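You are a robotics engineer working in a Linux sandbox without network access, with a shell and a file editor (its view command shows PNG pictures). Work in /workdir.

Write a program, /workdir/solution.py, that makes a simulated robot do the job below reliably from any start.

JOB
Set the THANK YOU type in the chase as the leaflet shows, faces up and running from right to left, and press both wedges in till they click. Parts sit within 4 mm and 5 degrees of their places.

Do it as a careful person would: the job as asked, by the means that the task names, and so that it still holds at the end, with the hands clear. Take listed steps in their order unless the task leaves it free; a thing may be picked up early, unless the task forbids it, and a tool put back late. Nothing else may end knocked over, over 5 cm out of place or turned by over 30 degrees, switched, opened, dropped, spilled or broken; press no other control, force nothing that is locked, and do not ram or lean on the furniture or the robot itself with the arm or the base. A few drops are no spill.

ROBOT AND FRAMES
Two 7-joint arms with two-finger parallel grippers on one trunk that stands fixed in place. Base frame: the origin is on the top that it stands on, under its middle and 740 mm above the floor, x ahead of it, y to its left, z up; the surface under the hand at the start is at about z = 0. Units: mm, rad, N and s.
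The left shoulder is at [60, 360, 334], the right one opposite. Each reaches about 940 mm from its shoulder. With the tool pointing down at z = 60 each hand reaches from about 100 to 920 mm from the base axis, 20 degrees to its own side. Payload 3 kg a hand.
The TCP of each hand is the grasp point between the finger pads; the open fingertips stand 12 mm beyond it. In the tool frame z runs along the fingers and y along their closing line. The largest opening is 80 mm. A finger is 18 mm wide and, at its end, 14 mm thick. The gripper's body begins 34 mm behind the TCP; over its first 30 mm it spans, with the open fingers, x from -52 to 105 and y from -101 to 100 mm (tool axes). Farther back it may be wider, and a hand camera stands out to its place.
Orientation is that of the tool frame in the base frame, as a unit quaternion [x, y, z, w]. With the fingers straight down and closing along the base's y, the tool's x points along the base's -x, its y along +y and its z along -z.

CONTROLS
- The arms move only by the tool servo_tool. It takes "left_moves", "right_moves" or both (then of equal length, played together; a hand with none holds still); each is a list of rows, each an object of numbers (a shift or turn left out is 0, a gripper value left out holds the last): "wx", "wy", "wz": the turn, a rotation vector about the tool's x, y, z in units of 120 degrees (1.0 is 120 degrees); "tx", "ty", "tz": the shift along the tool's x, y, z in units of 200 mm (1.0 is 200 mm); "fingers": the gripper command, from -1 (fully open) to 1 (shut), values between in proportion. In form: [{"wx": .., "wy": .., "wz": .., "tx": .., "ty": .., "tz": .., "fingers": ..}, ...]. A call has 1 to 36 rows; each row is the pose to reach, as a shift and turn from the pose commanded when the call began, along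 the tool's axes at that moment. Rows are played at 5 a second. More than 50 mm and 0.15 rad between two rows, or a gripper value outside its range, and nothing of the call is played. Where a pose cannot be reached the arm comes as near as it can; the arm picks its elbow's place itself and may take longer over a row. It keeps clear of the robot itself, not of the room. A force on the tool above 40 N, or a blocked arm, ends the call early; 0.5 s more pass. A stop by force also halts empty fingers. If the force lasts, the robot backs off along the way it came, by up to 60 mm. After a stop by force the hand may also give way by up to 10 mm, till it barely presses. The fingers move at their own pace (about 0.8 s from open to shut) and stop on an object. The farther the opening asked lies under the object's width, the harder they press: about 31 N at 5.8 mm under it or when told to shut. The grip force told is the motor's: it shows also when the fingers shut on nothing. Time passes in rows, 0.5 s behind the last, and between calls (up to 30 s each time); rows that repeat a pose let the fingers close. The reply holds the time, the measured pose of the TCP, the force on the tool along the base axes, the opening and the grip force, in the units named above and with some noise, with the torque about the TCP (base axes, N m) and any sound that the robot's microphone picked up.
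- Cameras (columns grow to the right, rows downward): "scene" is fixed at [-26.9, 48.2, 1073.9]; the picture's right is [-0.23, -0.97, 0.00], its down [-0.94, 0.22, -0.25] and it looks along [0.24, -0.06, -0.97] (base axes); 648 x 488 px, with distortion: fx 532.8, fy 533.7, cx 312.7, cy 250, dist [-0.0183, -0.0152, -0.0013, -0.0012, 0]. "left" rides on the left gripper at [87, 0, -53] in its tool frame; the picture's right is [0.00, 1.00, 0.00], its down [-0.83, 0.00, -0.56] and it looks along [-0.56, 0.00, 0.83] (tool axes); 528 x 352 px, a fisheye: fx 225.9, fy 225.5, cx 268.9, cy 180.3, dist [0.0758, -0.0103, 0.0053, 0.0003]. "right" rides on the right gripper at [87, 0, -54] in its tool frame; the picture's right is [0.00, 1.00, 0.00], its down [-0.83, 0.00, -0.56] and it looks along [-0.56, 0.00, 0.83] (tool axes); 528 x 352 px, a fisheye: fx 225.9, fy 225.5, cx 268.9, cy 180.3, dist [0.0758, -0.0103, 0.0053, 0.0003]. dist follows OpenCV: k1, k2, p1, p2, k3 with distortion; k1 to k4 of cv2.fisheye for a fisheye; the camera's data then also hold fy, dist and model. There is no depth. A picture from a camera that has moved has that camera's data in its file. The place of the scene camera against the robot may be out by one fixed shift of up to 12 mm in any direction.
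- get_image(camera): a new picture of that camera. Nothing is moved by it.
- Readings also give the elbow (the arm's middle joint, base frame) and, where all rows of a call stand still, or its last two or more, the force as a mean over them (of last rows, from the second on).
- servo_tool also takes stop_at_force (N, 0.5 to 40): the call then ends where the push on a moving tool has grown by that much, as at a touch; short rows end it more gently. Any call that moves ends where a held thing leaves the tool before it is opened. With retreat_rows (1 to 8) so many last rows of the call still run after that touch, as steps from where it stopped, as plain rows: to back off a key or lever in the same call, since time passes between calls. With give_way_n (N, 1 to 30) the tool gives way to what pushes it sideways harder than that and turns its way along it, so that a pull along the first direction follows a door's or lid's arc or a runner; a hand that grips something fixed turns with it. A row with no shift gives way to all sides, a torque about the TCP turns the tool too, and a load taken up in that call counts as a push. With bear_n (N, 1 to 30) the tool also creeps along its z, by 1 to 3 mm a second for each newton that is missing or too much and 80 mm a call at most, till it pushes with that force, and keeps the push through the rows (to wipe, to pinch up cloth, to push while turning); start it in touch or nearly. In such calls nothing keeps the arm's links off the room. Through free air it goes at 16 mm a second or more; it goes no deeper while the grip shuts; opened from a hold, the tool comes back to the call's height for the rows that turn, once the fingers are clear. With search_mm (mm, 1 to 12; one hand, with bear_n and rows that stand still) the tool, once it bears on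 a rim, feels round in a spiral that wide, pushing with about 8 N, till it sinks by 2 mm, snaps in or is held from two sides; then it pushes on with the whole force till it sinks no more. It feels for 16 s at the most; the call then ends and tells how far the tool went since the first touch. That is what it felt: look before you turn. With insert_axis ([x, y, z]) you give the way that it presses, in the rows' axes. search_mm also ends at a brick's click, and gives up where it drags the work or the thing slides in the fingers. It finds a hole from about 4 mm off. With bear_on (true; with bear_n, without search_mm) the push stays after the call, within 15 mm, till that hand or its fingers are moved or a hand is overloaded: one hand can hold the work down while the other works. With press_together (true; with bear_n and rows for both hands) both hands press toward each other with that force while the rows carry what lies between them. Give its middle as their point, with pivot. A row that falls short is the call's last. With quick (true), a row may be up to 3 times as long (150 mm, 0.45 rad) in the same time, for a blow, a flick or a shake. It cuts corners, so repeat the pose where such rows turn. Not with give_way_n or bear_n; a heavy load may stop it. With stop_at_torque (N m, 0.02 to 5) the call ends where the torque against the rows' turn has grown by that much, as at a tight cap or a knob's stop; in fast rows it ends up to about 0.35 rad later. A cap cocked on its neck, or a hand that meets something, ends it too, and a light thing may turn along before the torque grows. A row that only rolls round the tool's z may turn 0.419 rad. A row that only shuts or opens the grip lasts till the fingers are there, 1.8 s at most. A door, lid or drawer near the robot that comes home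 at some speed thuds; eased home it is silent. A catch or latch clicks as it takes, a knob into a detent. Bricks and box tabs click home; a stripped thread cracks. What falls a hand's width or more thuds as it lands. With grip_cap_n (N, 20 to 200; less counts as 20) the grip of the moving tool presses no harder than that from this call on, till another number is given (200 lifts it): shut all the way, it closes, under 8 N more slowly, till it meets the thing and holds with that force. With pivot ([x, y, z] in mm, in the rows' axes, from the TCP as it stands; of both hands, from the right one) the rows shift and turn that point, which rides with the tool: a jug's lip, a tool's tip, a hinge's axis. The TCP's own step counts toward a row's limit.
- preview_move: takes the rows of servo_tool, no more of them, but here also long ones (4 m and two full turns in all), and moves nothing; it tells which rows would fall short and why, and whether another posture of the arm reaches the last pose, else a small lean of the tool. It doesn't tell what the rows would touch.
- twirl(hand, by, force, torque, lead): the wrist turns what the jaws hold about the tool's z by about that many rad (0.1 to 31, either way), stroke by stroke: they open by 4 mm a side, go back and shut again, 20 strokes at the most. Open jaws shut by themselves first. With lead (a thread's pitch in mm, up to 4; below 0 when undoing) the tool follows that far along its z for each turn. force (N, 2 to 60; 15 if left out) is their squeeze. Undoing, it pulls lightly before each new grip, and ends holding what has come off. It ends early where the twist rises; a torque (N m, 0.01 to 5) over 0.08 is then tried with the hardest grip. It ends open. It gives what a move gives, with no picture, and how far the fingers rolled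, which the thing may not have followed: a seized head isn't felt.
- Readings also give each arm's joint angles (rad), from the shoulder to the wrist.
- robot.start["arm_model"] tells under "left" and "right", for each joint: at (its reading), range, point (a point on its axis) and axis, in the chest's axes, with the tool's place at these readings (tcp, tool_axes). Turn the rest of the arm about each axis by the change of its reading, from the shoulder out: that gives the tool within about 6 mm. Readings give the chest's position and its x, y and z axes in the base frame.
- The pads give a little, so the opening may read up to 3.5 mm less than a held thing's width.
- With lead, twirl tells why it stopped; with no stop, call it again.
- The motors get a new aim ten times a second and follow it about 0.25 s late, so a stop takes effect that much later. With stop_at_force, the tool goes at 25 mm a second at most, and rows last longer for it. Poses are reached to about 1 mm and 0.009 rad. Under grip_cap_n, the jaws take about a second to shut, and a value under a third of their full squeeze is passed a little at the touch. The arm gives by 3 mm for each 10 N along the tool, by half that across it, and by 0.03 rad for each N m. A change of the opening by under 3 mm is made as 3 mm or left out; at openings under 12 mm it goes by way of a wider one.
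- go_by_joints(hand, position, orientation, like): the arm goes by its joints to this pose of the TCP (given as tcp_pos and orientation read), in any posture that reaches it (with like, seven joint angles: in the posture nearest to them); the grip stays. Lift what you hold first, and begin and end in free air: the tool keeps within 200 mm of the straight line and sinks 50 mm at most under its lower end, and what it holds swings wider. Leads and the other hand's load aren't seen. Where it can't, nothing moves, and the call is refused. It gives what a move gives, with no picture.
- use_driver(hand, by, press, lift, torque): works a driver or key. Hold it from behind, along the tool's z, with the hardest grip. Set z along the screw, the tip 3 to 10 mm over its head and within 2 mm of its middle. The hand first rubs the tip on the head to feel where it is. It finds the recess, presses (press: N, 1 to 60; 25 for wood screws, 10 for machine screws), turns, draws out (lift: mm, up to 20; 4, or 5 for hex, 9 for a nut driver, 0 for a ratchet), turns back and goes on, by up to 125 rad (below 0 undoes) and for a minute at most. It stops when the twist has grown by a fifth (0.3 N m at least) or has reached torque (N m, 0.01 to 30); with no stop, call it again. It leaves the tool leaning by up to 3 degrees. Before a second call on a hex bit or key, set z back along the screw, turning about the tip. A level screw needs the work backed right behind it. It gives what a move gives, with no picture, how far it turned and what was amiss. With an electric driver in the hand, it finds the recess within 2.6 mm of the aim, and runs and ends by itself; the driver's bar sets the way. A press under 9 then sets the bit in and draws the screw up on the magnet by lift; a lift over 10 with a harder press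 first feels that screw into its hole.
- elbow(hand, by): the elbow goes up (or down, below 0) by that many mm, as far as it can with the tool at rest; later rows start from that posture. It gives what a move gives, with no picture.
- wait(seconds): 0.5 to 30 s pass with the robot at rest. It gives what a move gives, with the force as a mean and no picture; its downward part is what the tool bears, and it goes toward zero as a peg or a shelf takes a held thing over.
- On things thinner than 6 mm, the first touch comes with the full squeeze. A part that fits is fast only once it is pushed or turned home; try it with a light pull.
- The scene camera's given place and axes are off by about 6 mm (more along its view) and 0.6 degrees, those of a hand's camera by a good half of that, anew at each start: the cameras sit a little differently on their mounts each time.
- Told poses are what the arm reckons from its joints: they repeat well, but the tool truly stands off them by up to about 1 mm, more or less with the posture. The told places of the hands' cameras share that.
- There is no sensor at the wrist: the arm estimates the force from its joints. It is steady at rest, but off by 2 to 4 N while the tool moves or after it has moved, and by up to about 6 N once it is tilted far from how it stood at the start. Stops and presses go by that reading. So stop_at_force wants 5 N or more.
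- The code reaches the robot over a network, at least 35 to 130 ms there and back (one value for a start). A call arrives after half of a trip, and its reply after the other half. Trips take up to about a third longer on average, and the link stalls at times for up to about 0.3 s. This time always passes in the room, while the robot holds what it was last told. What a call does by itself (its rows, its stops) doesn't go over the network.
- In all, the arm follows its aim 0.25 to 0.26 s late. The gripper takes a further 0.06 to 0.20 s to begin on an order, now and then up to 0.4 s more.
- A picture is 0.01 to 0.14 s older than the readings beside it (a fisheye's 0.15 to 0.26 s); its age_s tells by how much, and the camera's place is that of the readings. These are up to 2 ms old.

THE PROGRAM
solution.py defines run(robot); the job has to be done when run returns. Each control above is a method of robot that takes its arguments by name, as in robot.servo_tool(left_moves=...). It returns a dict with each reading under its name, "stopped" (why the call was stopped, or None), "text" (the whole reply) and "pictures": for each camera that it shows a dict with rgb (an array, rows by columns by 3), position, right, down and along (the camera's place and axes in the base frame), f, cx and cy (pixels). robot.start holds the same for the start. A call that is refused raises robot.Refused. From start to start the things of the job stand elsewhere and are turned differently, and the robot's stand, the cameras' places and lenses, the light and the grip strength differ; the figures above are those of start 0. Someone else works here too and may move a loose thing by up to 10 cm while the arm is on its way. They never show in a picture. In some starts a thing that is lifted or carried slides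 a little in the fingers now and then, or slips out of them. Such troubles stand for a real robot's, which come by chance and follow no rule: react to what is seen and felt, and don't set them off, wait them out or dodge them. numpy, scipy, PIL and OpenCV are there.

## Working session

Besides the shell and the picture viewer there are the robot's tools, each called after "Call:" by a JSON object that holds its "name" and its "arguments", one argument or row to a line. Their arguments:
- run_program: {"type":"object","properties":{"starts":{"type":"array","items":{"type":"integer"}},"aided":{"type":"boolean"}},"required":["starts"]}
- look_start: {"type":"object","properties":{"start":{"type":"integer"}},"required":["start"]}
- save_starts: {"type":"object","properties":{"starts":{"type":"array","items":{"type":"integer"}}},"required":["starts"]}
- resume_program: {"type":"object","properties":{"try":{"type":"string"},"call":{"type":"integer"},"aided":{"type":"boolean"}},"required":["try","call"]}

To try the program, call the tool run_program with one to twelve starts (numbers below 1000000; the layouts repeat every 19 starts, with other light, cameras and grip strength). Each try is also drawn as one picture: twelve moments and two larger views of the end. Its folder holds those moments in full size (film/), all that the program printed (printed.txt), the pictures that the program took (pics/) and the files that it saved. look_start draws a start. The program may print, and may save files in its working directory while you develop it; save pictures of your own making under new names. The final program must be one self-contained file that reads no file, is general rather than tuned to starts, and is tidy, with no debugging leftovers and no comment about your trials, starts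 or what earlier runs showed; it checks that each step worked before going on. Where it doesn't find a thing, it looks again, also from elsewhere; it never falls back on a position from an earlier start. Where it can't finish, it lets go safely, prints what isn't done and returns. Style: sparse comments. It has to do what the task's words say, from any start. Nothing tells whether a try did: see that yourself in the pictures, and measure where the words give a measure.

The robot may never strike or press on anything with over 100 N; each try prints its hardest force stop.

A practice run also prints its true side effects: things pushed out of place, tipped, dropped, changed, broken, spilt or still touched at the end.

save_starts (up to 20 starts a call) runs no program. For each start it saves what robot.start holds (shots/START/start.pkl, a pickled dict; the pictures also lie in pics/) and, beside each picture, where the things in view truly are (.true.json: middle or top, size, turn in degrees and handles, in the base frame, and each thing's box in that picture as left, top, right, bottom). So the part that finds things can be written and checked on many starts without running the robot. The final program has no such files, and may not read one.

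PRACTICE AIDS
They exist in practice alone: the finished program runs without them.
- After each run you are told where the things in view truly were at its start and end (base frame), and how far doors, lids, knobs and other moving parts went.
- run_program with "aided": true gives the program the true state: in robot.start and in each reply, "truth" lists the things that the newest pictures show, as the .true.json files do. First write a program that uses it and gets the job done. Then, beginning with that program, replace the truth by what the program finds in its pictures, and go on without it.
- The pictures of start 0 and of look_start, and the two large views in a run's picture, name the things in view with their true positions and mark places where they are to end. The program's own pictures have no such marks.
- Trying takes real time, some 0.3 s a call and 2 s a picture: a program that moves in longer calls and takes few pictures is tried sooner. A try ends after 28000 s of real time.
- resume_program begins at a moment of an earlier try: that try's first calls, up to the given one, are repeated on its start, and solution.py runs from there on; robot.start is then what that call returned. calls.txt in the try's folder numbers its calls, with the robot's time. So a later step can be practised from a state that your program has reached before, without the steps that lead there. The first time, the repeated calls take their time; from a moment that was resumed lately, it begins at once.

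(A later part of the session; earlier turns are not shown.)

```bash
cd /workdir; sed -n 300,416p dev/p4_job.py; cat dev/p8_state.py | cut -c1-300; cat dev/p9_debug.py; cat dev/resume.py
```

```text
            part = max(self.loose, key=promise, default=None)
            if not part or promise(part) < 0.5:
                self.survey(np.random.default_rng(len(self.failed) + attempt).uniform(-60, 60))
                continue
            part = self.inspect(part)
            if part and (part.shape is shape or shape in BLOCKS and part.shape in BLOCKS and part.pose.R[2, 2] < 0.7):
                return part
        raise Setback('the %s was not found' % shape.name)

    def refit_chase(self, views, cover=()):
        cover = self.boxes() + list(cover)
        chase = fit(CHASE, self.chase, views, cover, doubt=(30, 30, 0.5, 0.1, 0.1, 30))
        if judge(CHASE, chase, views, cover)[2] < 0.3:
            raise Setback('the chase is not where it was')
        print('      chase', chase.offset_from(self.chase)[[0, 1, 2, 5]], '%.2f' % judge(CHASE, chase, views, cover)[2])  # DEBUG
        self.chase = Pose(chase.p * [1, 1, 0], turn(Z, chase.offset_from(Pose())[5]))
        return chase

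    # planning

    def pick_cost(self, arm, part, hold, boxes):
        """The cost of taking the part in this hold, and the opening to come in with."""
        tool, width = part.pose @ hold, width_of(part.shape, hold)
        options = []
        for gap, extra in ((7, 0), (3.5, 0.6)):
            room = self.clearance(tool, width + 2 * gap, boxes)
            options.append((extra + 0.5 * max(0, 4 - room) if room > 1 else np.inf, width + 2 * gap))
        cost, opening = min(options)
        cost += 3 * sum(np.abs(tool.offset_from(pose)).max() < 8 for pose in self.failed)
        if cost < np.inf:
            cost += arm.effort(standoff(tool, load_of(part.shape, hold)), tool) + 0.6 * (arm is not self.arm)
        return cost, opening

    def plan_setting(self, part, index):
        shape, boxes = part.shape, self.boxes(part)

        def price(arm, pose, hold):
            turned = Part(shape, pose)
            cost, opening = self.pick_cost(arm, turned, hold, boxes)
            tool = self.chase @ SLOTS[index][1] @ hold
            if cost < np.inf:
                cost += arm.effort(standoff(tool, load_of(shape, hold)), tool)
            return cost, (arm, hold, opening, pose)

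        poses = [part.pose @ Pose(R=R) for R in shape.symmetries if (part.pose.R @ R)[2, 2] > 0.7]
        return cheapest([(cost, (arm, pose, hold)) for cost, hold in setting_holds(shape)
                         for arm in self.arms for pose in poses], price, 9, 1.2)

    def plan_resting(self, arm, shape, hold, down, but):
        """A free place on the mat for a part in this hold."""
        boxes = self.boxes(but)
        lean = np.degrees(np.arctan2(hold.R[:, 2] @ np.cross(hold.R[:, 1], down), hold.R[:, 2] @ down))
        skin = box_skin(shape.boxes[0], 14)
        spots = self.mat[0][::8, ::8][self.mat[1][::8, ::8]]
        options = []
        for yaw in range(0, 360, 45):
            R = pointing_down(0 * Z, yaw, lean).R @ hold.R.T
            points = spots[:, None] + skin @ R.T + rest_height(shape, R) * Z
            room = box_gap(points, boxes).min(1) * self.on_mat(points).all(1)
            for spot, gap, post in zip(spots, room, box_gap(points, POST).min(1)):
                if gap > 20 and post > 50:
                    pose = Pose(spot + rest_height(shape, R) * Z, R)
                    inward = -unit(spot - arm.shoulder * [1, 1, 0]) @ (R @ hold.R)[:, 2]
                    cramped = max(0, 330 - np.linalg.norm((spot - arm.shoulder)[:2])) / 100
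                    options.append((max(0, 45 - gap) / 12 + max(0, 125 - post) / 30 + cramped + inward + 1, (pose,)))

        def price(pose):
            tool = pose @ hold
            if self.clearance(tool, width_of(shape, hold) + 14, boxes) < 4:
                return np.inf, None
            cost = arm.effort(standoff(tool, load_of(shape, hold)), tool)
            cost += 3 * sum(np.abs(tool.offset_from(other)).max() < 25 for other in self.failed)
            if cost < np.inf and turns_needed(shape, down) and shape is not BAR:
                nexts = [pose @ h for _, h, below in moving_holds(shape, down) if below @ down == 0][:1]
                cost += min([a.effort(t) for a in self.arms for t in nexts] + [4])
            return cost, pose

        return cheapest(sorted(options, key=lambda o: o[0])[:90], price)

    def plan_moving(self, part, limit=16):
        boxes, known = self.boxes(part), {}

        def price(arm, hold, down):
            cost, opening = self.pick_cost(arm, part, hold, boxes)
            if cost > 8:
                return np.inf, None
            key = arm, tuple(down), round(hold.R[:, 0] @ down, 2), round(hold.p @ down / 2)
            if key not in known:
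                known[key] = self.plan_resting(arm, part.shape, hold, down, part) + (hold,)
            rest_cost, rest, other = known[key]
            if not rest:
                return np.inf, None
            return cost + rest_cost, (arm, hold, opening, Pose(rest.p, rest.R @ other.R @ hold.R.T))

        return cheapest([(cost, (arm, hold, down)) for cost, hold, down in moving_holds(part.shape, underside(part.pose.R))
                         for arm in self.arms], price, limit, 4)

    # handling

    def pick(self, part, arm, hold, opening):
        shape, load = part.shape, load_of(part.shape, hold)
        tool = part.pose @ hold
        self.failed.append(tool)
        self.go(arm, standoff(tool, load), [tool])
        views, cover = [self.look()], self.tall + self.boxes(part)
        seen = Part(shape, fit(shape, part.pose, views, cover, (5, 3, 2, 1.5), FLAT), views, cover)
        print('      pre-grasp', seen.pose.offset_from(part.pose)[[0, 1, 5]], '%.2f %.2f' % (seen.share, seen.sharp))  # DEBUG
        if not seen.sure:
            seen = Part(shape, part.pose, views, cover)
        if not seen.sure and seen.share < 0.5:
            self.failed.pop()
            raise Setback('the %s is not where it was' % shape.name)
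        tool = seen.pose @ hold
        above = standoff(tool, load)
        arm.move(above, hold=2, opening=opening)
        arm.move(tool + 20 * way_out(tool), tool, step=(5, 2.2), stop_at_force=8)
        if np.linalg.norm(arm.pose.p - tool.p) > 2.5:

RESUME = {'chase': [[340.55804977626786, -70.59702834623862, 0.0], [[0.9999488711063399, -0.010112130000959181, 0.0], [0.010112130000959181, 0.9999488711063399, 0.0], [0.0, 0.0, 0.9999999999999999]]], 'tall': [[[[610.1477849369737, -150.0, 118.69475384978621], [[0.8910065241883678, 0.0, 0.4539904997


import pickle
np.set_printoptions(precision=1, suppress=True, linewidth=200)
LOG, TRUTH, T0 = [], {}, time.process_time()
_print = print
def print(*a):
    line = ' '.join(map(str, a))
    with open('trace.txt', 'a') as f: f.write('[%d] %s\n' % (len(LOG), line))
    if not line.startswith(('  ', 'Not done', 'other p', 'refused')): _print('[%d]' % len(LOG), line[:160])
def record(job, view, reply):
    if len(LOG) > 250: raise SystemError('too long')
    pic = dict(view.picture); pic['rgb'] = cv2.imencode('.jpg', pic['rgb'], [cv2.IMWRITE_JPEG_QUALITY, 97, cv2.IMWRITE_JPEG_SAMPLING_FACTOR, 0x111111])[1]
    a = job.arm; t = lambda P: P and (P.p, P.R)
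    LOG.append(dict(side=a.side, pic=pic, truth=reply.get('truth') or [], tool=t(a.pose), q=a.q, opening=a.opening, mount=t(a.mount), chase=t(job.chase),
        tall=[(t(p), h) for p, h in job.tall], loose=[(p.shape.name, t(p.pose)) for p in job.loose], seated={i: t(SLOTS[i][1]) for i in job.seated},
        carried=job.carried and (job.carried.shape.name, t(job.carried.pose))))
def report(job, what, part=None, n=0):
    if part:
        T = [t for l in LOG[-n:] for t in l['truth']]; text = ''
        if T:
            t = min(T, key=lambda t: np.linalg.norm(part.pose.p - t['centre']))
            text = '| true %s %s yaw %d tilt %d' % (t['name'], part.pose.p - t['centre'], t['yaw'], t['tilt'])
        R = part.pose.R
        print('    seen', part.shape.name, part.pose.p, 'yaw %d tilt %d' % (np.degrees(np.arctan2(-R[1, 1], -R[0, 1])), angle_between(R[:, 2], Z)), '%.2f %.2f' % (part.share, part.sharp),
              'rival %.2f' % (part.rivals[0].merit / part.merit) if part.rivals else '', n, text)
    else:
        print('  ' + what, sorted(job.seated), ' '.join('%s(%d,%d)' % (p.shape.name, *p.pose.p[:2]) for p in job.loose))
def finish(job):
    pickle.dump(LOG, open('log.pkl', 'wb'))
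    print('end: seated %d clicked %d time %d cpu %d' % (len(job.seated), len(job.clicked), job.arm.reply['time'], time.process_time() - T0))
def resume(job):
    P = lambda t: Pose(*t)
    job.chase, job.tall = P(RESUME['chase']), [(P(p), np.array(h)) for p, h in RESUME['tall']]
    job.seated = set(RESUME['seated'])
    for a in job.arms: a.mount = P(RESUME[a.side])
    job.arm = job.arms[RESUME['side'] == 'right']
    job.back_out()
    job.survey()
# usage: resume.py RUN PIC  -> state after picture PIC (seated taken from the next picture)
import sys,pickle,glob,numpy as np
d=sorted(glob.glob(f'runs/*{sys.argv[1]}'))[-1]; log=pickle.load(open(d+'/log.pkl','rb')); n=int(sys.argv[2]); l=log[min(n,len(log)-1)]
L=lambda x:[L(y) for y in x] if isinstance(x,(list,tuple)) else {k:L(v) for k,v in x.items()} if isinstance(x,dict) else np.asarray(x).tolist()
S=dict(chase=L(l['chase']),tall=L(l['tall']),seated=L(l['seated']),side=log[n-1]['side'])
for x in log: S[x['side']]=L(x['mount'])
open('dev/p8_state.py','w').write('\nRESUME = %r\n'%S)
calls=[x.split() for x in open(d+'/calls.txt')]; g=[c for c in calls if 'get_image' in c]
print(d,g[n-1+len(g)-len(log)],sorted(S['seated']))
```

```bash
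cd /workdir; cat dev/p3_vision.py
```

```text
# ---------------------------------------------------------------- vision

CELL = 4.0
WORTH = np.where(np.arange(10) == INK, 0.45, 1)
UPRIGHT, SIDEWAYS, ENDWISE = np.eye(3), turn(X, 90), turn(Y, 90)


def ramp(x, zero, one):
    return np.clip((x - zero) / (one - zero), 0, 1)


def colour_maps(rgb):
    """How well each pixel fits each colour, after balancing on the table's white."""
    log = np.log(cv2.GaussianBlur(rgb, (0, 0), 0.6) + 6)
    u, v = log[..., 0] - log[..., 1], log[..., 1] - log[..., 2]
    grey = (np.abs(u) < 0.22) & (np.abs(v) < 0.22) & (rgb.max(-1) < 250) & (rgb.min(-1) > 25)
    white = grey & (log[..., 1] >= np.percentile(log[..., 1][grey], 55))
    u, v = u - np.median(u[white]), v - np.median(v[white])
    hue, tint = np.degrees(np.arctan2(v, u)), np.hypot(u, v)
    light = np.exp(log.max(-1) - np.median(log.max(-1)[white]))

    def band(low, high):
        return ramp(hue, low - 4, low + 4) * ramp(hue, high + 4, high - 4)

    return np.stack([
        band(38, 85) * ramp(tint, 0.13, 0.25), band(48, 90) * ramp(tint, 0.07, 0.13) * ramp(tint, 0.5, 0.38),
        band(10, 44) * ramp(tint, 0.2, 0.35), band(-20, 14) * ramp(tint, 0.25, 0.45),
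        band(100, 145) * ramp(tint, 0.15, 0.3), np.maximum(ramp(tint, 0.36, 0.2), ramp(light, 0.18, 0.12)),
        band(66, 92) * ramp(tint, 0.4, 0.65), ramp(light, 0.65, 0.35) * ramp(tint, 0.35, 0.15),
        ramp(light, 0.45, 0.65) * ramp(tint, 0.2, 0.1), band(143, 176) * ramp(tint, 0.2, 0.35)], -1), light


def sample(image, uv):
    flat = np.float32(uv).reshape(-1, uv.shape[-2], 2)
    return cv2.remap(image, flat, None, cv2.INTER_LINEAR).reshape(uv.shape[:-1] + image.shape[2:])


def hidden(points, eye, boxes):
    """Whether a box stands between the eye and each point."""
    blocked = np.zeros(points.shape[:-1], bool)
    for pose, half in boxes:
        start, run = (eye - pose.p) @ pose.R, (points - eye) @ pose.R + 1e-9
        a, b = (0.7 - half - start) / run, (half - 0.7 - start) / run
        enter, leave = np.minimum(a, b).max(-1), np.maximum(a, b).min(-1)
        blocked |= (enter < leave) & (enter < 0.995) & (leave > 0)
    return blocked


class View:
    """A picture of a hand's camera; mount is how the camera truly sits against its told place."""

    def __init__(self, picture, tool, opening, mount):
        self.picture, self.tool = picture, tool
        axes = np.array([picture['right'], picture['down'], picture['along']]).T
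        self.told = Pose(picture['position'], Rotation.from_matrix(axes).as_matrix())
        self.eye = self.told @ mount
        self.rgb = np.float32(picture['rgb'])
        maps, self.light = colour_maps(self.rgb)
        self.maps = [np.ascontiguousarray(maps[..., i], np.float32) for i in range(maps.shape[-1])]
        v, u = np.indices(self.light.shape)
        self.clear = np.float32((np.hypot(u - picture['cx'], v - picture['cy']) < 250)
                                & (v < 328 - (u - picture['cx']) ** 2 / 1300))
        for finger in finger_boxes(opening):
            outline = cv2.convexHull(np.int32(self.project(tool(box_skin(finger, 50))).round()))
            cv2.fillConvexPoly(self.clear, outline, 0)
        self.clear = cv2.erode(self.clear, np.ones((5, 5)), borderValue=0)

    def project(self, points):
        q, c = (points - self.eye.p) @ self.eye.R, self.picture
        r = np.hypot(q[..., 0], q[..., 1]) + 1e-9
        t = np.minimum(np.arctan2(r, q[..., 2]), 1.5)
        scale = t * np.polyval([*c['dist'][3::-1], 1], t * t) / r
        return q[..., :2] * scale[..., None] * [c['f'], c['fy']] + [c['cx'], c['cy']]

    def sees(self, points, cover=()):
        return (sample(self.clear, self.project(points)) > 0.9) & ~hidden(points, self.eye.p, cover)

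    def spots(self, shape, pose, cover=()):
        """The shape's spots that face the camera: their places, colours, areas as seen and how glare may hide them."""
        points = pose(shape.spots[:, :3])
        normals = shape.spots[:, 3:6] @ pose.R.T
        facing = np.sum(unit(self.eye.p - points) * normals, 1)
        glare = (normals[:, 2] > 0.7) * ramp(facing, 0.7, 0.55)
        seen = (facing > 0.05) & self.sees(points, cover)
        return points[seen], shape.spots[seen, 7].astype(int), (shape.spots[:, 6] * facing)[seen], glare[seen]

    def edges(self, shape, pose, reach, cover=()):
        """Finds the outline within reach (px): points, pixels per mm of their shift, offsets and strengths."""
        points = pose(shape.edges[:, :3])
        along, normal, beyond = (shape.edges[:, i:i + 3] @ pose.R.T for i in (3, 6, 9))
        sight = unit(self.eye.p - points)
        facing, other = np.sum(sight * normal, 1), np.sum(sight * beyond, 1)
        crease = (other > 0.15) & (normal[:, 2] > beyond[:, 2] + 0.3) & (np.sum(normal * beyond, 1) < 0.5) & shape.plain
        use = (facing > 0) & (other <= 0) | crease & (facing > 0.15)
        if use.any():
            use[use] = self.sees(points[use], cover)
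        if not use.any():
            return np.zeros((0, 3)), np.zeros((0, 3)), np.zeros(0), np.zeros(0)
        points, along, crease, colours = points[use], along[use], crease[use], shape.edges[use, 12].astype(int)
        uv = self.project(points)
        slope = (self.project(points[:, None] + 0.1 * np.eye(3)) - uv[:, None]) / 0.1
        outward = unit(np.einsum('nij,ni->nj', slope, along))[:, ::-1] * [-1, 1]
        steps = np.arange(-reach - 2, reach + 2.01, 0.5)
        line = uv[:, None] + steps[:, None] * outward[:, None]
        rgb, fits = sample(self.rgb, line), np.zeros(line.shape[:2])
        for colour in set(colours):
            fits[colours == colour] = sample(self.maps[colour], line[colours == colour])
        inner, outer = fits[:, :-6], fits[:, 6:]
        gate = np.where(crease[:, None], np.minimum(inner, outer), np.maximum(inner - outer, 0))
        gate *= sample(self.clear, line)[:, 3:-3]
        change = np.linalg.norm(rgb[:, 4:-2] - rgb[:, 2:-4], axis=-1)
        peak = (change[:, 1:-1] >= change[:, :-2]) & (change[:, 1:-1] > change[:, 2:])
        merit = peak * (np.sqrt(change) * gate)[:, 1:-1] / (1 + (steps[4:-4] / reach) ** 2)
        rows, best = np.arange(len(points)), merit.argmax(1) + 1
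        a, b, c = (change[rows, best + k] for k in (-1, 0, 1))
        offset = steps[best + 3] + np.clip(0.25 * (a - c) / np.minimum(a - 2 * b + c, -1e-6), -0.3, 0.3)
        strength = (merit.max(1) > 0) * ramp(gate[rows, best], 0.05, 0.4) * ramp(b, 3, 10)
        return points, np.einsum('nij,nj->ni', slope, outward), offset, strength


def motion_columns(points, slopes, centre):
    return np.hstack([slopes, np.radians(np.cross(points - centre, slopes))])


def solve(columns, offsets, strengths, scale, stiffness, pull=0):
    """A least-squares step that pays little heed to stray offsets."""
    weights = strengths
    for _ in range(4):
        step = np.linalg.solve((columns.T * weights) @ columns + np.diag(stiffness),
                               (columns.T * weights) @ offsets + stiffness * pull)
        weights = strengths / (1 + ((offsets - columns @ step) / scale) ** 2) ** 1.5
    return step


LOOSE, FLAT = np.array([30, 30, 10, 15, 15, 30]), np.array([30, 30, 0.01, 0.01, 0.01, 30])


def fit(shape, pose, views, cover=(), reaches=(7, 5, 3, 2, 1.5), doubt=LOOSE, axes=UPRIGHT):
    """Moves the pose till the outline lies on the pictures' edges; doubt is how far off it may be (mm, degrees)."""
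    first, basis = pose, np.kron(np.eye(2), axes)
    for reach in reaches:
        edges = [view.edges(shape, pose, reach, cover) for view in views]
        points, slopes, offsets, strengths = map(np.concatenate, zip(*edges))
        step = solve(motion_columns(points, slopes, pose.p) @ basis, offsets, strengths, reach / 3,
                     (reach / 2 / np.array(doubt)) ** 2, first.offset_from(pose) @ basis)
        pose = pose.nudged(basis @ step)
    return pose


def judge(shape, pose, views, cover=()):
    """The area (mm2) that the pose explains, its share of the area in sight, the share of the outline found, and
    how well a letter's wood and ink go with the pixels' warmth. Each view may be off by a millimetre of its own."""
    gain = area = found = length = like = letter = 0
    for view in views:
        _, slopes, offsets, strengths = view.edges(shape, pose, 2.5, cover)
        shift = solve(slopes, offsets, strengths, 1, np.full(3, 1 + strengths.sum() / 25))
        found, length = found + strengths @ ramp(np.abs(offsets - slopes @ shift), 1.3, 0.3), length + len(offsets)
        points, colours, areas, glare = view.spots(shape, pose + shift, cover)
        if not len(points):
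            continue
        uv = view.project(points)
        fits = np.choose(colours, [sample(m, uv) for m in view.maps])
        areas = areas * np.maximum(fits * (colours != INK), 1 - 0.8 * glare)
        gain, area = gain + areas @ ((1 + WORTH[colours]) * fits - 1), area + areas @ WORTH[colours]
        face = (points - pose.p - shift) @ pose.R[:, 2] > 9
        if 50 < (colours[face] == INK).sum() < face.sum() - 20:
            warmth = sample(view.rgb, uv[face]) @ [1, 0, -1]
            like, letter = like + face.sum() * np.corrcoef(warmth, colours[face] == WOOD)[0, 1], letter + face.sum()
    return gain / len(views), gain / max(area, 1), found / max(length, 1), like / letter if letter else 0.7


def sweep(poses_by_shape, views, centre, radius, pitch, floors, cover=()):
    """Tries each shape and turn at all places near the centre and on all floors; the best places, best first."""
    trials = [(shape, R) for shape, turns in poses_by_shape for R in turns]
    extent = max(np.linalg.norm(shape.size) for shape, _ in trials)
    n = fft.next_fast_len(int((2 * radius + 1.25 * extent) / pitch))
    ticks = (np.arange(n) - n // 2) * pitch
    grid = np.stack([*np.meshgrid(ticks + centre[0], ticks + centre[1], indexing='ij'), np.zeros((n, n))], -1)
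    spectra = np.zeros((len(floors), len(trials), n, n // 2 + 1), np.complex64)
    for view in views:
        sight = unit(view.eye.p - centre)
        planes = [grid + (floor + 15) * Z for floor in floors]
        pixels, seen = [view.project(p) for p in planes], [view.sees(p, cover) for p in planes]
        scene, row = {}, 0
        for shape, turns in poses_by_shape:
            turns = np.array(turns)
            points = shape.spots[:, :3] @ turns.transpose(0, 2, 1)
            points[..., 2] += np.array([rest_height(shape, R) for R in turns])[:, None] - 15
            cells = np.round((points[..., :2] - points[..., 2:] * sight[:2] / sight[2]) / pitch).astype(int) % n
            cells = (np.arange(len(turns))[:, None] * n + cells[..., 0]) * n + cells[..., 1]
            areas = shape.spots[:, 6] * np.maximum((sight @ turns) @ shape.spots[:, 3:6].T, 0)
            for colour in set(shape.spots[:, 7].astype(int)):
                if colour not in scene:
                    scene[colour] = fft.rfft2(np.float32([((1 + WORTH[colour]) * sample(view.maps[colour], uv) - 1) * s
                                                          for uv, s in zip(pixels, seen)]))
                own = shape.spots[:, 7] == colour
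                stamps = np.bincount(cells[:, own].ravel(), areas[:, own].ravel(), len(turns) * n * n)
                spectra[:, row:row + len(turns)] += scene[colour][:, None] * fft.rfft2(np.float32(stamps).reshape(-1, n, n)).conj()
            row += len(turns)
    near = np.hypot(*np.meshgrid(ticks, ticks)) <= radius
    scores = fft.irfft2(spectra, (n, n))[:, :, near].transpose(1, 0, 2).reshape(len(trials), -1) / len(views)
    results = []
    for (shape, R), score in zip(trials, scores):
        floor, place = divmod(score.argmax(), near.sum())
        results.append((score.max(), shape, Pose(grid[near][place] + (floors[floor] + rest_height(shape, R)) * Z, R)))
    return sorted(results, key=lambda r: -r[0])


def underside(R):
    """The part's axis that points most nearly down."""
    k = np.abs(R[2]).argmax()
    return -np.sign(R[2, k]) * np.eye(3)[k]


def rest_height(shape, R):
    return 0 if shape is CHASE else np.abs(R[2]) @ shape.size / 2


def calibrate(views, chase):
    """Fits the camera's mount and the chase's place together, from pictures taken at several turns of the hand."""
    mount = np.zeros(6)
    doubt = np.r_[FLAT, 5, 5, 9, 0.7, 0.7, 0.7]
    for reach in (14, 10, 7, 5, 3, 2, 2, 1.5, 1.5):
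        rows = []
        for view in views:
            points, slopes, offsets, strengths = view.edges(CHASE, chase, reach, placed(CHASE, chase))
            own = motion_columns((points - view.eye.p) @ view.told.R, slopes @ view.told.R, 0)
            rows.append((np.hstack([motion_columns(points, slopes, chase.p), -own]), offsets, strengths))
        step = solve(*map(np.concatenate, zip(*rows)), reach / 3, (reach / 2 / doubt) ** 2, np.r_[np.zeros(6), -mount])
        chase, mount = chase.nudged(step[:6]), mount + step[6:]
        for view in views:
            view.eye = view.told @ Pose().nudged(mount)
    return Pose().nudged(mount), chase


def placed(shape, pose):
    return [(pose @ frame, half) for frame, half in shape.boxes]


def alike(shape, R, other, tolerance=0.45):
    return np.abs(R @ np.array(shape.symmetries) - other).max((1, 2)).min() < tolerance


def spun(shape, stances, step):
    """The stances turned about the vertical, without those that look alike."""
    turns = []
    for R in (turn(Z, yaw) @ stance for stance in stances for yaw in range(0, 360, step)):
        if not turns or np.abs(np.array(turns)[:, None] - R @ np.array(shape.symmetries)).max((2, 3)).min() > 0.01:
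            turns.append(R)
    return shape, turns


USUAL = [spun(block, [UPRIGHT], 10) for block in BLOCKS] + [
    spun(BAR, [UPRIGHT, ENDWISE], 4), spun(WEDGE, [UPRIGHT, SIDEWAYS, ENDWISE, turn(X, 180)], 12)]
TOPPLED = [spun(block, [SIDEWAYS, SIDEWAYS.T, ENDWISE, ENDWISE.T, turn(X, 180)], 12) for block in BLOCKS]


def tumbled(shape):
    """All the ways in which the shape may have come to lean on something."""
    if shape is BAR:
        return [spun(BAR, [turn(X, pitch) @ turn(Y, roll) for roll in (0, 45, 90, 135)], 4) for pitch in (0, 7, 14)]
    stances = [UPRIGHT, SIDEWAYS, SIDEWAYS.T, ENDWISE, ENDWISE.T, turn(X, 180)]
    return [spun(shape, [turn(axis, tilt) @ R for R in stances], 15) for axis in (X, Y) for tilt in (-23, 23, 45)]


def find_chase(views):
    found = sweep([spun(CHASE, [UPRIGHT], 6)], views, np.array([340, -70, 0]), 300, 5, [0])
    pose = fit(CHASE, found[0][2], views, doubt=FLAT)
    return pose if judge(CHASE, pose, views)[0] > 3500 else None


def find_leaflet(views):
    """Its body as a box, by matching the tones of its lower row of pictures."""
    pattern = np.ones((28, 102), np.float32)
    for tone, left, right, top, bottom in ((0.7, 3, 24, 6, 23), (0.7, 28, 49, 6, 23), (0.35, 54, 75, 3, 19),
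                                           (0.35, 77, 100, 3, 23)):
        pattern[top:bottom, left:right] = tone
    z, y = np.meshgrid(np.arange(118, 6, -4), np.arange(500, -600, -4), indexing='ij')
    best = 0.5, None
    for x, yaw in product(range(400, 640, 4), range(-12, 13, 3)):
        frame = Pose((x, 0, 0), turn(Z, yaw) @ turn(Y, 27))
        points = frame(np.stack([0 * y, y, z], -1))
        tones, weights = 0, 1e-3
        for view in views:
            uv = view.project(points)
            clear = sample(view.clear, uv)
            tones, weights = tones + clear * (np.minimum(sample(view.light, uv), 1) - 0.8), weights + clear
        match = cv2.matchTemplate(np.float32(tones / weights), pattern, cv2.TM_CCOEFF_NORMED)[0]
        if match.max() > best[0]:
            best = match.max(), box((0, -212, 0), (60, 212, 297), frame @ Pose(Y * (298 - 4 * match.argmax())))
    return best[1]


class Part:
    """A shape at a pose, with how well the pictures bear it out."""

    def __init__(self, shape, pose, views=(), cover=()):
        self.shape, self.pose, self.rivals, self.checked = shape, pose, [], False
        if views:
            self.gain, self.share, self.sharp, self.like = judge(shape, pose, views, cover)
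            self.faced = max(unit(view.eye.p - pose.p) @ pose.R[:, 2] for view in views)
            evenness = 1 if shape.plain else 3 * (self.faced < 0.2)
            self.merit = (self.gain * np.clip(self.share / (0.8 if shape.plain else 0.9), 0, 1) ** evenness
                          * (0.3 + self.sharp) * max(self.like / 0.7, 0.1) ** 2)
            self.merit *= 1.06 if np.abs(pose.R[2]).max() > 0.9999 else 1
            self.sure = (self.share > (0.45 if shape.plain else 0.3) and self.sharp > (0.28 if self.share > 0.6 else 0.38)
                         and self.gain > 0.2 * np.prod(np.sort(shape.size)[1:]))

    def resembles(self, other):
        return self.shape is other.shape and alike(self.shape, self.pose.R, other.pose.R)

    def overlaps(self, other):
        return min(box_gap(self.pose.p, other.boxes()), box_gap(other.pose.p, self.boxes())) < 3

    def is_borne(self, on_mat, cover):
        """False for a part that would lean or hover over the bare mat."""
        skin = box_skin(self.boxes(4)[0], 10)
        level = np.abs(self.pose.R[2]).max() > 0.999 and self.pose.p[2] < rest_height(self.shape, self.pose.R) + 3
        return level or not on_mat(skin).all() or box_gap(skin, cover).min() < 0

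    def is_plain_to_see(self):
        """Whether no other reading of the pictures comes close; of a toppled block only its face's side counts."""
        rivals, face = self.rivals, self.pose.R[:, 2]
        if self.shape in BLOCKS:
            if face[2] > -0.7 and self.faced < (0.7 if face[2] > 0.7 else 0.45):
                return False
            rivals = [part for part in rivals if face[2] > 0.7 or part.pose.R[:, 2] @ face < 0.7]
        return not rivals or rivals[0].merit < 0.94 * self.merit

    def boxes(self, margin=0):
        return [(pose, half + margin) for pose, half in placed(self.shape, self.pose)]


def nearest_views(views, point, cover, count=4):
    around = point + 14 * np.array([X, -X, Y, -Y, Z, 0 * Z])
    ranked = sorted(((v.sees(around, cover).mean() ** 2 / np.linalg.norm(v.eye.p - point), i)
                     for i, v in enumerate(views)), reverse=True)
    return [views[i] for merit, i in ranked[:count] if merit > 0.6 * ranked[0][0]]


def leanings(shape, R):
    """Turns near R, as the shape would take them with one side on a board's edge."""
    ahead = R[:, np.argmax(shape.size * (np.abs(R[2]) < 0.5))]
    turns = []
    for way in (turn(Z, bearing) @ ahead for bearing in range(0, 360, 45)):
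        slope = min(17, np.degrees(10 / (np.abs(way @ R) @ shape.size)))
        turns += [turn(np.cross(way, Z), slope) @ turn(Z, yaw) @ R for yaw in ((0,) if shape is BAR else (-4, 4))]
    return shape, turns


def shortlist(kinds, views, point, floors, cover):
    """The best poses that take in the point and differ in shape or turn; a wedge gets some in each stance."""
    found = []
    for long, radius, pitch in ((False, 22, 1.5), (True, 80, 3)):
        group = [kind for kind in kinds if (kind[0] is BAR) == long]
        batches = np.cumsum([len(turns) for _, turns in group]) * len(floors) * (1 + 2 * long) // 1500
        for batch in set(batches):
            found += sweep([kind for kind, b in zip(group, batches) if b == batch], views, point, radius, pitch, floors, cover)
    best = []
    for score, shape, pose in sorted(found, key=lambda f: -f[0]):
        if score < (0.4 * best[0][0] if best else 40) or len(best) >= (12 if best and best[0][1] is WEDGE else 8):
            break
        same = [p.R for _, s, p in best if s is shape and (underside(p.R) @ underside(pose.R)) ** 2 > 0.5]
        if len(same) < 4 and not any(alike(shape, pose.R, R) for R in same) and box_gap(point, placed(shape, pose)) < 9:
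            best.append((score, shape, pose))
    return [(shape, pose) for _, shape, pose in best]


def identify(views, point, kinds, cover, floors=(0, BOARD), hints=()):
    """The candidates for a thing at the point, best first."""
    def fitted(trials, doubt):
        return [Part(shape, fit(shape, pose, views, cover, (4, 3, 2, 1.5), doubt), views, cover) for shape, pose in trials]

    flat = shortlist(kinds, views, point, floors, cover)
    leaning = shortlist([leanings(shape, pose.R) for shape, pose in flat], views, point, floors, cover)
    hinted = [(part.shape, part.pose) for part in hints if box_gap(point, part.boxes()) < 9]
    parts = sorted(fitted(flat, FLAT) + fitted(leaning[:6] + hinted, LOOSE), key=lambda part: -part.merit)
    if parts and parts[0].shape is WEDGE:
        parts += fitted([(WEDGE, parts[0].pose @ Pose(R=R)) for R in (turn(X, 180), SIDEWAYS, SIDEWAYS.T)], (30, 30, 2, 2, 2, 30))
    parts += fitted([(part.shape, part.pose) for part in parts[:2]], LOOSE)
    return sorted((part for part in parts if part.sure and box_gap(part.pose.p, cover) > 0), key=lambda part: -part.merit)


def plan_view(views, centre, radius, height, colours, cover):
    """A grid over the table, and how far the pictures show one of the colours at each of its points."""
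    ticks = np.arange(-radius, radius + 1, CELL)
    x, y = np.meshgrid(ticks, ticks, indexing='ij')
    grid = np.stack([x + centre[0], y + centre[1], np.full(x.shape, height)], -1)
    colour, weights = 0, 1e-3
    for view in views:
        weight = view.sees(grid, cover) * (300 / np.linalg.norm(grid - view.eye.p, axis=-1)) ** 6
        colour = colour + weight * sample(np.max(view.maps[colours], 0), view.project(grid))
        weights = weights + weight
    return grid, colour / weights * (np.hypot(x, y) <= radius)


def find_parts(views, centre, radius, chase, cover, hints, dropped, on_mat):
    """The parts that lie round the centre; those that were dropped may lean in any way."""
    grid, colour = plan_view(views, centre, radius, max(18, centre[2]), slice(INK), cover)
    colour *= box_gap(grid, [box((-300, -560, -99), (320, 560, 99), chase)]) < 0
    parts = []
    for _ in range(40):
        heat = ndimage.gaussian_filter(colour, 2.2)
        if heat.max() < 0.15:
            break
        point = grid.reshape(-1, 3)[heat.argmax()]
        floors = (0, BOARD, RIM, FLOOR + 23) if box_gap(point, placed(CHASE, chase)) < 35 else (0, BOARD)
        known = cover + [b for part in parts for b in part.boxes(2.5)]
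        near, found = nearest_views(views, point, known), []
        for kinds in [USUAL, TOPPLED, *map(tumbled, dropped)] if near else []:
            found += [part for part in identify(near, point, kinds, known, floors, hints) if part.is_borne(on_mat, known)]
            found.sort(key=lambda part: -part.merit)
            if heat.max() < 0.4 or found and found[0].share > 0.6 and found[0].sharp > 0.45:
                break
        print(point, heat.max().round(2), len(near), ['%s %d %d %.2f %.2f %.2f' % (p.shape.name, p.merit, p.gain, p.share, p.sharp, p.like) for p in found[:4]]) if VERBOSE else 0  # DEBUG
        if found:
            parts.append(found[0])
            found[0].rivals = [part for part in found if not part.resembles(found[0])]
            colour *= box_gap(grid, found[0].boxes()) > 7
        colour *= np.linalg.norm(grid - point, axis=-1) > 14
    return parts
VERBOSE = 0  # DEBUG
```

Call:
{"name": "resume_program", "arguments": {
  "try": "019_start6",
  "call": 219,
  "aided": true
}}

```text
start 6: the program crashed; ended at 2398 s after 954 calls; force stops 0; side effects: none; picture: runs/020_start6/film.png
truly, at the start (base frame, mm): letter t block middle [356.0, 236.0, 20.0], turned -92.0 degrees; letter h block middle [276.0, 107.0, 20.0], turned -92.0 degrees; letter a block middle [462.0, 295.0, 20.0], turned -178.0 degrees; letter n block middle [430.0, 168.0, 20.0], turned -92.0 degrees; letter k block middle [196.0, 305.0, 12.0], turned 16.0 degrees; spacer bar middle [417.0, -194.0, 9.0], turned 177.0 degrees; heart ornament middle [354.0, 170.0, 20.0], turned -92.0 degrees; letter y block middle [470.0, 255.0, 20.0], turned 94.0 degrees; letter o block middle [422.0, 109.0, 20.0], turned 46.0 degrees; letter u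 block middle [280.0, 239.0, 20.0], turned -92.0 degrees; flower ornament middle [186.0, 195.0, 12.0], turned 167.0 degrees; spacer bar middle [351.0, -331.0, 16.0], turned 100.0 degrees; locking wedge middle [241.0, -232.0, 12.0], turned -5.0 degrees; locking wedge middle [262.0, -335.0, 16.0], turned 18.0 degrees; type leaflet middle [613.0, -151.0, 133.0], turned -91.0 degrees; type chase middle [340.0, -70.0, 10.0], turned -90.0 degrees
truly, at the end (base frame, mm): letter t block middle [387.0, -134.0, 19.0], turned -90.0 degrees; letter h block middle [387.0, -103.0, 19.0], turned -90.0 degrees; letter a block middle [387.0, -71.0, 19.0], turned -90.0 degrees; letter n block middle [387.0, -40.0, 19.0], turned -90.0 degrees; letter k block middle [387.0, -9.0, 19.0], turned -90.0 degrees; spacer bar middle [358.0, -70.0, 15.0], turned -90.0 degrees; heart ornament middle [329.0, -129.0, 19.0], turned -90.0 degrees; letter y block middle [329.0, -96.0, 19.0], turned -90.0 degrees; letter o block middle [329.0, -68.0, 19.0], turned -90.0 degrees; letter u block middle [329.0, -42.0, 19.0], turned -90.0 degrees; flower ornament middle [329.0, -10.0, 19.0], turned -90.0 degrees; spacer bar middle [299.0, -70.0, 15.0], turned 91.0 degrees; locking wedge middle [213.0, 58.0, 8.0], turned 45.0 degrees; locking wedge middle [262.0, -335.0, 16.0], turned 18.0 degrees; type chase middle [340.0, -70.0, 10.0], turned -90.0 degrees; type board middle [355.0, 202.0, 4.0], turned -92.0 degrees
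[251] end: seated 12 clicked 0 time 2397 cpu 302
Traceback (most recent call last):
  File "solution.py", line 1582, in run
    job.run()
    ~~~~~~~^^
  File "solution.py", line 1552, in run
    if setbacks > 12 or not self.step():
                            ~~~~~~~~~^^
  File "solution.py", line 1539, in step
    self.advance(min(set(range(len(SLOTS))) - self.seated))
    ~~~~~~~~~~~~^^^^^^^^^^^^^^^^^^^^^^^^^^^^^^^^^^^^^^^^^^^
  File "solution.py", line 1468, in advance
    part = self.inspect(min(strays, key=lambda p: p.pose.p @ (1, -0.2, -3))) if strays else self.fetch(SLOTS[index][0])
                                                                                            ~~~~~~~~~~^^^^^^^^^^^^^^^^^
  File "solution.py", line 1169, in fetch
    part = self.inspect(part)
  File "solution.py", line 1140, in inspect
    views += self.vantage(found or part, views, tried)
             ~~~~~~~~~~~~^^^^^^^^^^^^^^^^^^^^^^^^^^^^^
  File "solution.py", line 1134, in vantage
    return self.look_from([choice[:2]])
           ~~~~~~~~~~~~~~^^^^^^^^^^^^^^
  File "solution.py", line 1043, in look_from
    views.append(self.look())
                 ~~~~~~~~~^^
  File "solution.py", line 1031, in look
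    record(self, view, reply)  # DEBUG
    ~~~~~~^^^^^^^^^^^^^^^^^^^
  File "solution.py", line 1598, in record
    if len(LOG) > 250: raise SystemError('too long')
                       ^^^^^^^^^^^^^^^^^^^^^^^^^^^^^
SystemError: too long
```

```bash
cd /workdir; grep -v "chase \[" runs/020_start6/trace.txt | cut -c1-200 | awk 'NR<=30 || (NR>70 && NR<=150)'
```

```text
[14]   survey [0, 1, 2, 3, 4] heart(353,169) wedge(240,-233) wedge(262,-336) flower(186,193) bar(147,-167) bar(351,-332) Y(469,255) O(422,108) U(279,237) K(384,4)
[21]     seen bar [ 148.1 -165.8    9. ] yaw 44 tilt 90 0.99 0.96 rival 0.86 2 | true spacer bar [ 0.1  0.2 -0. ] yaw 44 tilt 90
[21]     bar set 14.0 move
[22]       pre-grasp [-0.4 -0.3 -0.1] 1.00 0.75
[23]       in hand [ 1.1  0.8 -1.2  0.1  0.6 -0.4] 1.00 0.84
[23]       put down [ 0.3 -0.2  1.2] None
[25]     seen bar [213.4  24.5   9. ] yaw -89 tilt 90 0.97 0.91 rival 0.66 2 | true spacer bar [ 0.4 -0.5  0. ] yaw -90 tilt 90
[26]       roll [-0.3  0.5  0. ]
[33]     seen bar [216.7  24.5   9.4] yaw -89 tilt 90 0.96 0.95 rival 0.68 2 | true spacer bar [ 0.7 -0.5  0.4] yaw -90 tilt 90
[34]       roll [ 0.1  0.2 -0. ]
[36]     seen bar [209.9  22.8   7.2] yaw -89 tilt 0 0.98 0.93 rival 0.48 2 | true spacer bar [-0.1 -1.2 -0.8] yaw -89 tilt 180
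[36]     bar set 2.1 
[37]       pre-grasp [ 0.1 -0.5 -0.4] 1.00 0.97
[38]       in hand [ 0.  -0.3 -0.9 -0.   0.7 -0. ] 1.00 0.84
[38]       seat [-0.2 -0.2  0. ] None [-0.4 -0.5 -0.1]
[39]       sits bar [-1.5 -0.3 -0.7  0.7  0.1  0.5] 1.00 0.65 0.70
[41]     seen heart [354.5 169.1  19.5] yaw -91 tilt 0 0.79 0.77  2 | true heart ornament [ 0.5 -0.9 -0.5] yaw -92 tilt 0
[41]     heart set 1.1 
[42]       pre-grasp [-0.4  0.6  0.1] 0.77 0.81
[43]       in hand [-0.1  0.5 -1.1  0.1 -1.1 -0. ] 1.00 0.37
[43]       seat [-0.5  0.6 -0.4] None [-1.4  2.9  0.7]
[44]       sits heart [ 0.2  0.   0.5  0.9  0.2 -0.1] 0.80 0.65 0.70
[46]     seen Y [469.7 254.8  19.5] yaw 95 tilt 0 0.78 0.53 rival 0.73 2 | true letter y block [-0.3 -0.2 -0.5] yaw 94 tilt 0
[46]     Y set 0.2 
[47]       pre-grasp [-0.1  0.5 -0.9] 0.82 0.68
[48]       in hand [-0.5  0.1 -2.1 -0.  -1.7 -0. ] 1.00 0.31
[48]       seat [-0.4  1.2 -0.5] None [-2.1  3.1  1.2]
[49]       sits Y [ 0.   0.2  0.3  0.8 -0.  -0.6] 0.86 0.56 0.86
[51]     seen O [422.1 108.7  19.5] yaw 46 tilt 0 0.74 0.65 rival 0.53 2 | true letter o block [ 0.1 -0.3 -0.5] yaw 46 tilt 0
[51]     O set 0.0 
[90]       in hand [-0.3  0.1 -0.1  0.1  1.1 -0.1] 0.99 0.97
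[90]       put down [0.2 0.1 0.3] stopped in row 18 (left hand): the force on the tool changed by as much as was asked; the commanded pose now lies on the row's line, as far along as the tool got
[92]     seen wedge [212.9  57.6   7.8] yaw -135 tilt 90 0.96 0.90 rival 0.88 2 | true locking wedge [-0.1 -0.4 -0.2] yaw 44 tilt 90
[92]     wedge set 14.0 move
[93]       pre-grasp [ 0.1  0.1 -0.2] 0.99 0.97
[94]       in hand [-0.4  0.2 -0.3 -0.   1.6 -0. ] 0.99 0.91
[94]       put down [0.6 0.5 0.3] stopped in row 18 (left hand): the force on the tool changed by as much as was asked; the commanded pose now lies on the row's line, as far along as the tool got
[96]     seen wedge [214.1  57.6   7.9] yaw -134 tilt 90 0.96 0.90 rival 0.88 2 | true locking wedge [ 0.1 -0.4 -0.1] yaw 45 tilt 90
[96]     wedge set 14.0 move
[97]       pre-grasp [0.1 0.1 0.7] 0.99 0.96
[98]       in hand [-0.2  0.2  0.   0.1  1.3 -0. ] 0.99 0.96
[98]       put down [-0.1  0.4  0.1] stopped in row 18 (left hand): the force on the tool changed by as much as was asked; the commanded pose now lies on the row's line, as far along as the tool got
[100]     seen wedge [212.9  58.1   7.9] yaw -134 tilt 90 0.96 0.90 rival 0.87 2 | true locking wedge [-0.1  0.1 -0.1] yaw 44 tilt 90
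[100]     wedge set 14.0 move
[101]       pre-grasp [ 0.2  0.2 -0.2] 0.99 0.97
[102]       in hand [-0.4  0.1 -0.3  0.1  1.8 -0. ] 0.99 0.93
[102]       put down [-0.3 -0.1  0.5] stopped in row 18 (left hand): the force on the tool changed by as much as was asked; the commanded pose now lies on the row's line, as far along as the tool got
[102] other posture [ 0.9  0.   0.2  2.9  1.   0.3 -2.2] [ 1.1  0.1 -0.   2.9  1.   0.3 -2.2]
[104]     seen wedge [212.4  57.5   7.9] yaw -134 tilt 90 0.95 0.91 rival 0.88 2 | true locking wedge [-0.6 -0.5 -0.1] yaw 45 tilt 90
[104]     wedge set 14.0 move
[105]       pre-grasp [ 0.1  0.1 -0.1] 0.99 0.97
[106]       in hand [-0.4  0.  -0.3  0.1  0.9 -0. ] 0.99 0.92
[106]       put down [-0.1  0.7  0.5] stopped in row 18 (left hand): the force on the tool changed by as much as was asked; the commanded pose now lies on the row's line, as far along as the tool got
[106] other posture [ 0.8  0.   0.3  2.9  1.   0.3 -2.2] [ 1.1  0.   0.   2.9  1.   0.3 -2.2]
[108]     seen wedge [213.4  57.9   8. ] yaw -134 tilt 90 0.96 0.87 rival 0.89 2 | true locking wedge [-0.6 -0.1  0. ] yaw 45 tilt 90
[108]     wedge set 14.0 move
[109]       pre-grasp [-0.   0.   0.4] 0.99 0.97
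[110]       in hand [-0.2  0.1  0.2  0.1  0.8 -0.1] 0.98 0.93
[110]       put down [-0.2  0.2  0. ] None
[112]     seen wedge [213.1  57.8   8. ] yaw -134 tilt 90 0.97 0.86 rival 0.90 2 | true locking wedge [ 0.1 -0.2  0. ] yaw 45 tilt 90
[112]     wedge set 14.0 move
[113]       pre-grasp [-0.1  0.1  0.3] 0.99 0.94
[114]       in hand [-0.3  0.1  0.2  0.1  0.8 -0.1] 0.99 0.93
[114]       put down [0.3 0.4 0.3] stopped in row 18 (left hand): the force on the tool changed by as much as was asked; the commanded pose now lies on the row's line, as far along as the tool got
[116]     seen wedge [213.4  57.8   7.7] yaw -134 tilt 90 0.96 0.87 rival 0.87 2 | true locking wedge [-0.6 -0.2 -0.3] yaw 45 tilt 90
[116]     wedge set 14.0 move
[117]       pre-grasp [ 0.   0.1 -0.3] 0.99 0.97
[118]       in hand [-0.5  0.1  0.   0.1  1.2 -0. ] 0.99 0.92
[118]       put down [ 0.   0.3 -0.1] stopped in row 18 (left hand): the force on the tool changed by as much as was asked; the commanded pose now lies on the row's line, as far along as the tool got
[120]     seen wedge [213.4  58.2   8. ] yaw -135 tilt 90 0.96 0.88 rival 0.89 2 | true locking wedge [-0.6  0.2  0. ] yaw 45 tilt 90
[120]     wedge set 14.0 move
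[121]       pre-grasp [ 0.1 -0.1  0.3] 0.99 0.96
[122]       in hand [-0.6  0.2 -0.3  0.2  0.9 -0.1] 0.98 0.96
[122]       put down [-0.5  0.4  0.6] stopped in row 18 (left hand): the force on the tool changed by as much as was asked; the commanded pose now lies on the row's line, as far along as the tool got
[124]     seen wedge [212.2  57.7   8.1] yaw -135 tilt 89 0.96 0.92 rival 0.87 2 | true locking wedge [-0.8 -0.3  0.1] yaw 44 tilt 90
[124]     wedge set 14.0 move
[125]       pre-grasp [0.4 0.2 0.3] 0.99 0.98
[126]       in hand [-0.   0.1  0.5  0.2  1.4 -0.1] 0.98 0.92
[126]       put down [ 0.1  0.5 -0.1] None
[128]     seen wedge [212.6  57.5   7.8] yaw -134 tilt 90 0.96 0.91 rival 0.85 2 | true locking wedge [-0.4 -0.5 -0.2] yaw 45 tilt 90
[128]     wedge set 14.0 move
[129]       pre-grasp [ 0.2 -0.3  0.1] 0.99 0.95
[130]       in hand [-0.4  0.3 -0.1  0.   1.2  0. ] 0.99 0.98
[130]       put down [0.4 0.8 0.2] stopped in row 18 (left hand): the force on the tool changed by as much as was asked; the commanded pose now lies on the row's line, as far along as the tool got
[132]     seen wedge [213.4  58.3   8. ] yaw -134 tilt 90 0.96 0.86 rival 0.90 2 | true locking wedge [-0.6 -0.7  0. ] yaw 45 tilt 90
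[132]     wedge set 14.0 move
[133]       pre-grasp [0.1 0.1 0.2] 0.99 0.94
[134]       in hand [-0.   0.1  0.6  0.2  0.8 -0.1] 0.99 0.97
[134]       put down [ 0.4  0.3 -0.4] None
[136]     seen wedge [213.1  57.8   8. ] yaw -134 tilt 90 0.96 0.87 rival 0.90 2 | true locking wedge [ 0.1 -0.2  0. ] yaw 45 tilt 90
[136]     wedge set 14.0 move
[137]       pre-grasp [ 0.1 -0.1  0.1] 0.99 0.97
[138]       in hand [-0.2  0.1 -2.1  0.1  0.9 -0. ] 0.98 0.91
[138]       put down [0.3 0.6 1.6] stopped in row 18 (left hand): the force on the tool changed by as much as was asked; the commanded pose now lies on the row's line, as far along as the tool got
[140]     seen wedge [212.9  58.2   7.8] yaw -134 tilt 90 0.96 0.89 rival 0.88 2 | true locking wedge [-0.1  0.2 -0.2] yaw 45 tilt 90
[140]     wedge set 14.0 move
[141]       pre-grasp [ 0.  -0.2 -0.1] 0.99 0.95
[142]       in hand [-0.4  0.3  0.1  0.2  1.2 -0.1] 0.98 0.94
[142]       put down [0.1 0.4 0.2] stopped in row 18 (left hand): the force on the tool changed by as much as was asked; the commanded pose now lies on the row's line, as far along as the tool got
[144]     seen wedge [213.3  58.5   8. ] yaw -135 tilt 90 0.96 0.86 rival 0.89 2 | true locking wedge [ 0.3 -0.5  0. ] yaw 45 tilt 90
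[144]     wedge set 14.0 move
[145]       pre-grasp [-0.1  0.   0.3] 0.99 0.96
[146]       in hand [-0.5  0.2  0.2  0.1  0.4 -0.1] 0.99 0.96
[146]       put down [ 0.2  0.3 -0. ] None
[148]     seen wedge [212.7  58.    8. ] yaw -134 tilt 89 0.97 0.89 rival 0.86 2 | true locking wedge [-0.3  0.  -0. ] yaw 45 tilt 90
[148]     wedge set 14.0 move
[149]       pre-grasp [ 0. -0. -0.] 0.99 0.95
[150]       in hand [-0.5  0.2 -0.2  0.1  1.5 -0. ] 0.99 0.96
[150]       put down [-0.   0.   0.2] stopped in row 18 (left hand): the force on the tool changed by as much as was asked; the commanded pose now lies on the row's line, as far along as the tool got
[152]     seen wedge [212.9  58.1   8. ] yaw -135 tilt 90 0.97 0.88 rival 0.88 2 | true locking wedge [-0.1  0.1  0. ] yaw 44 tilt 90
```

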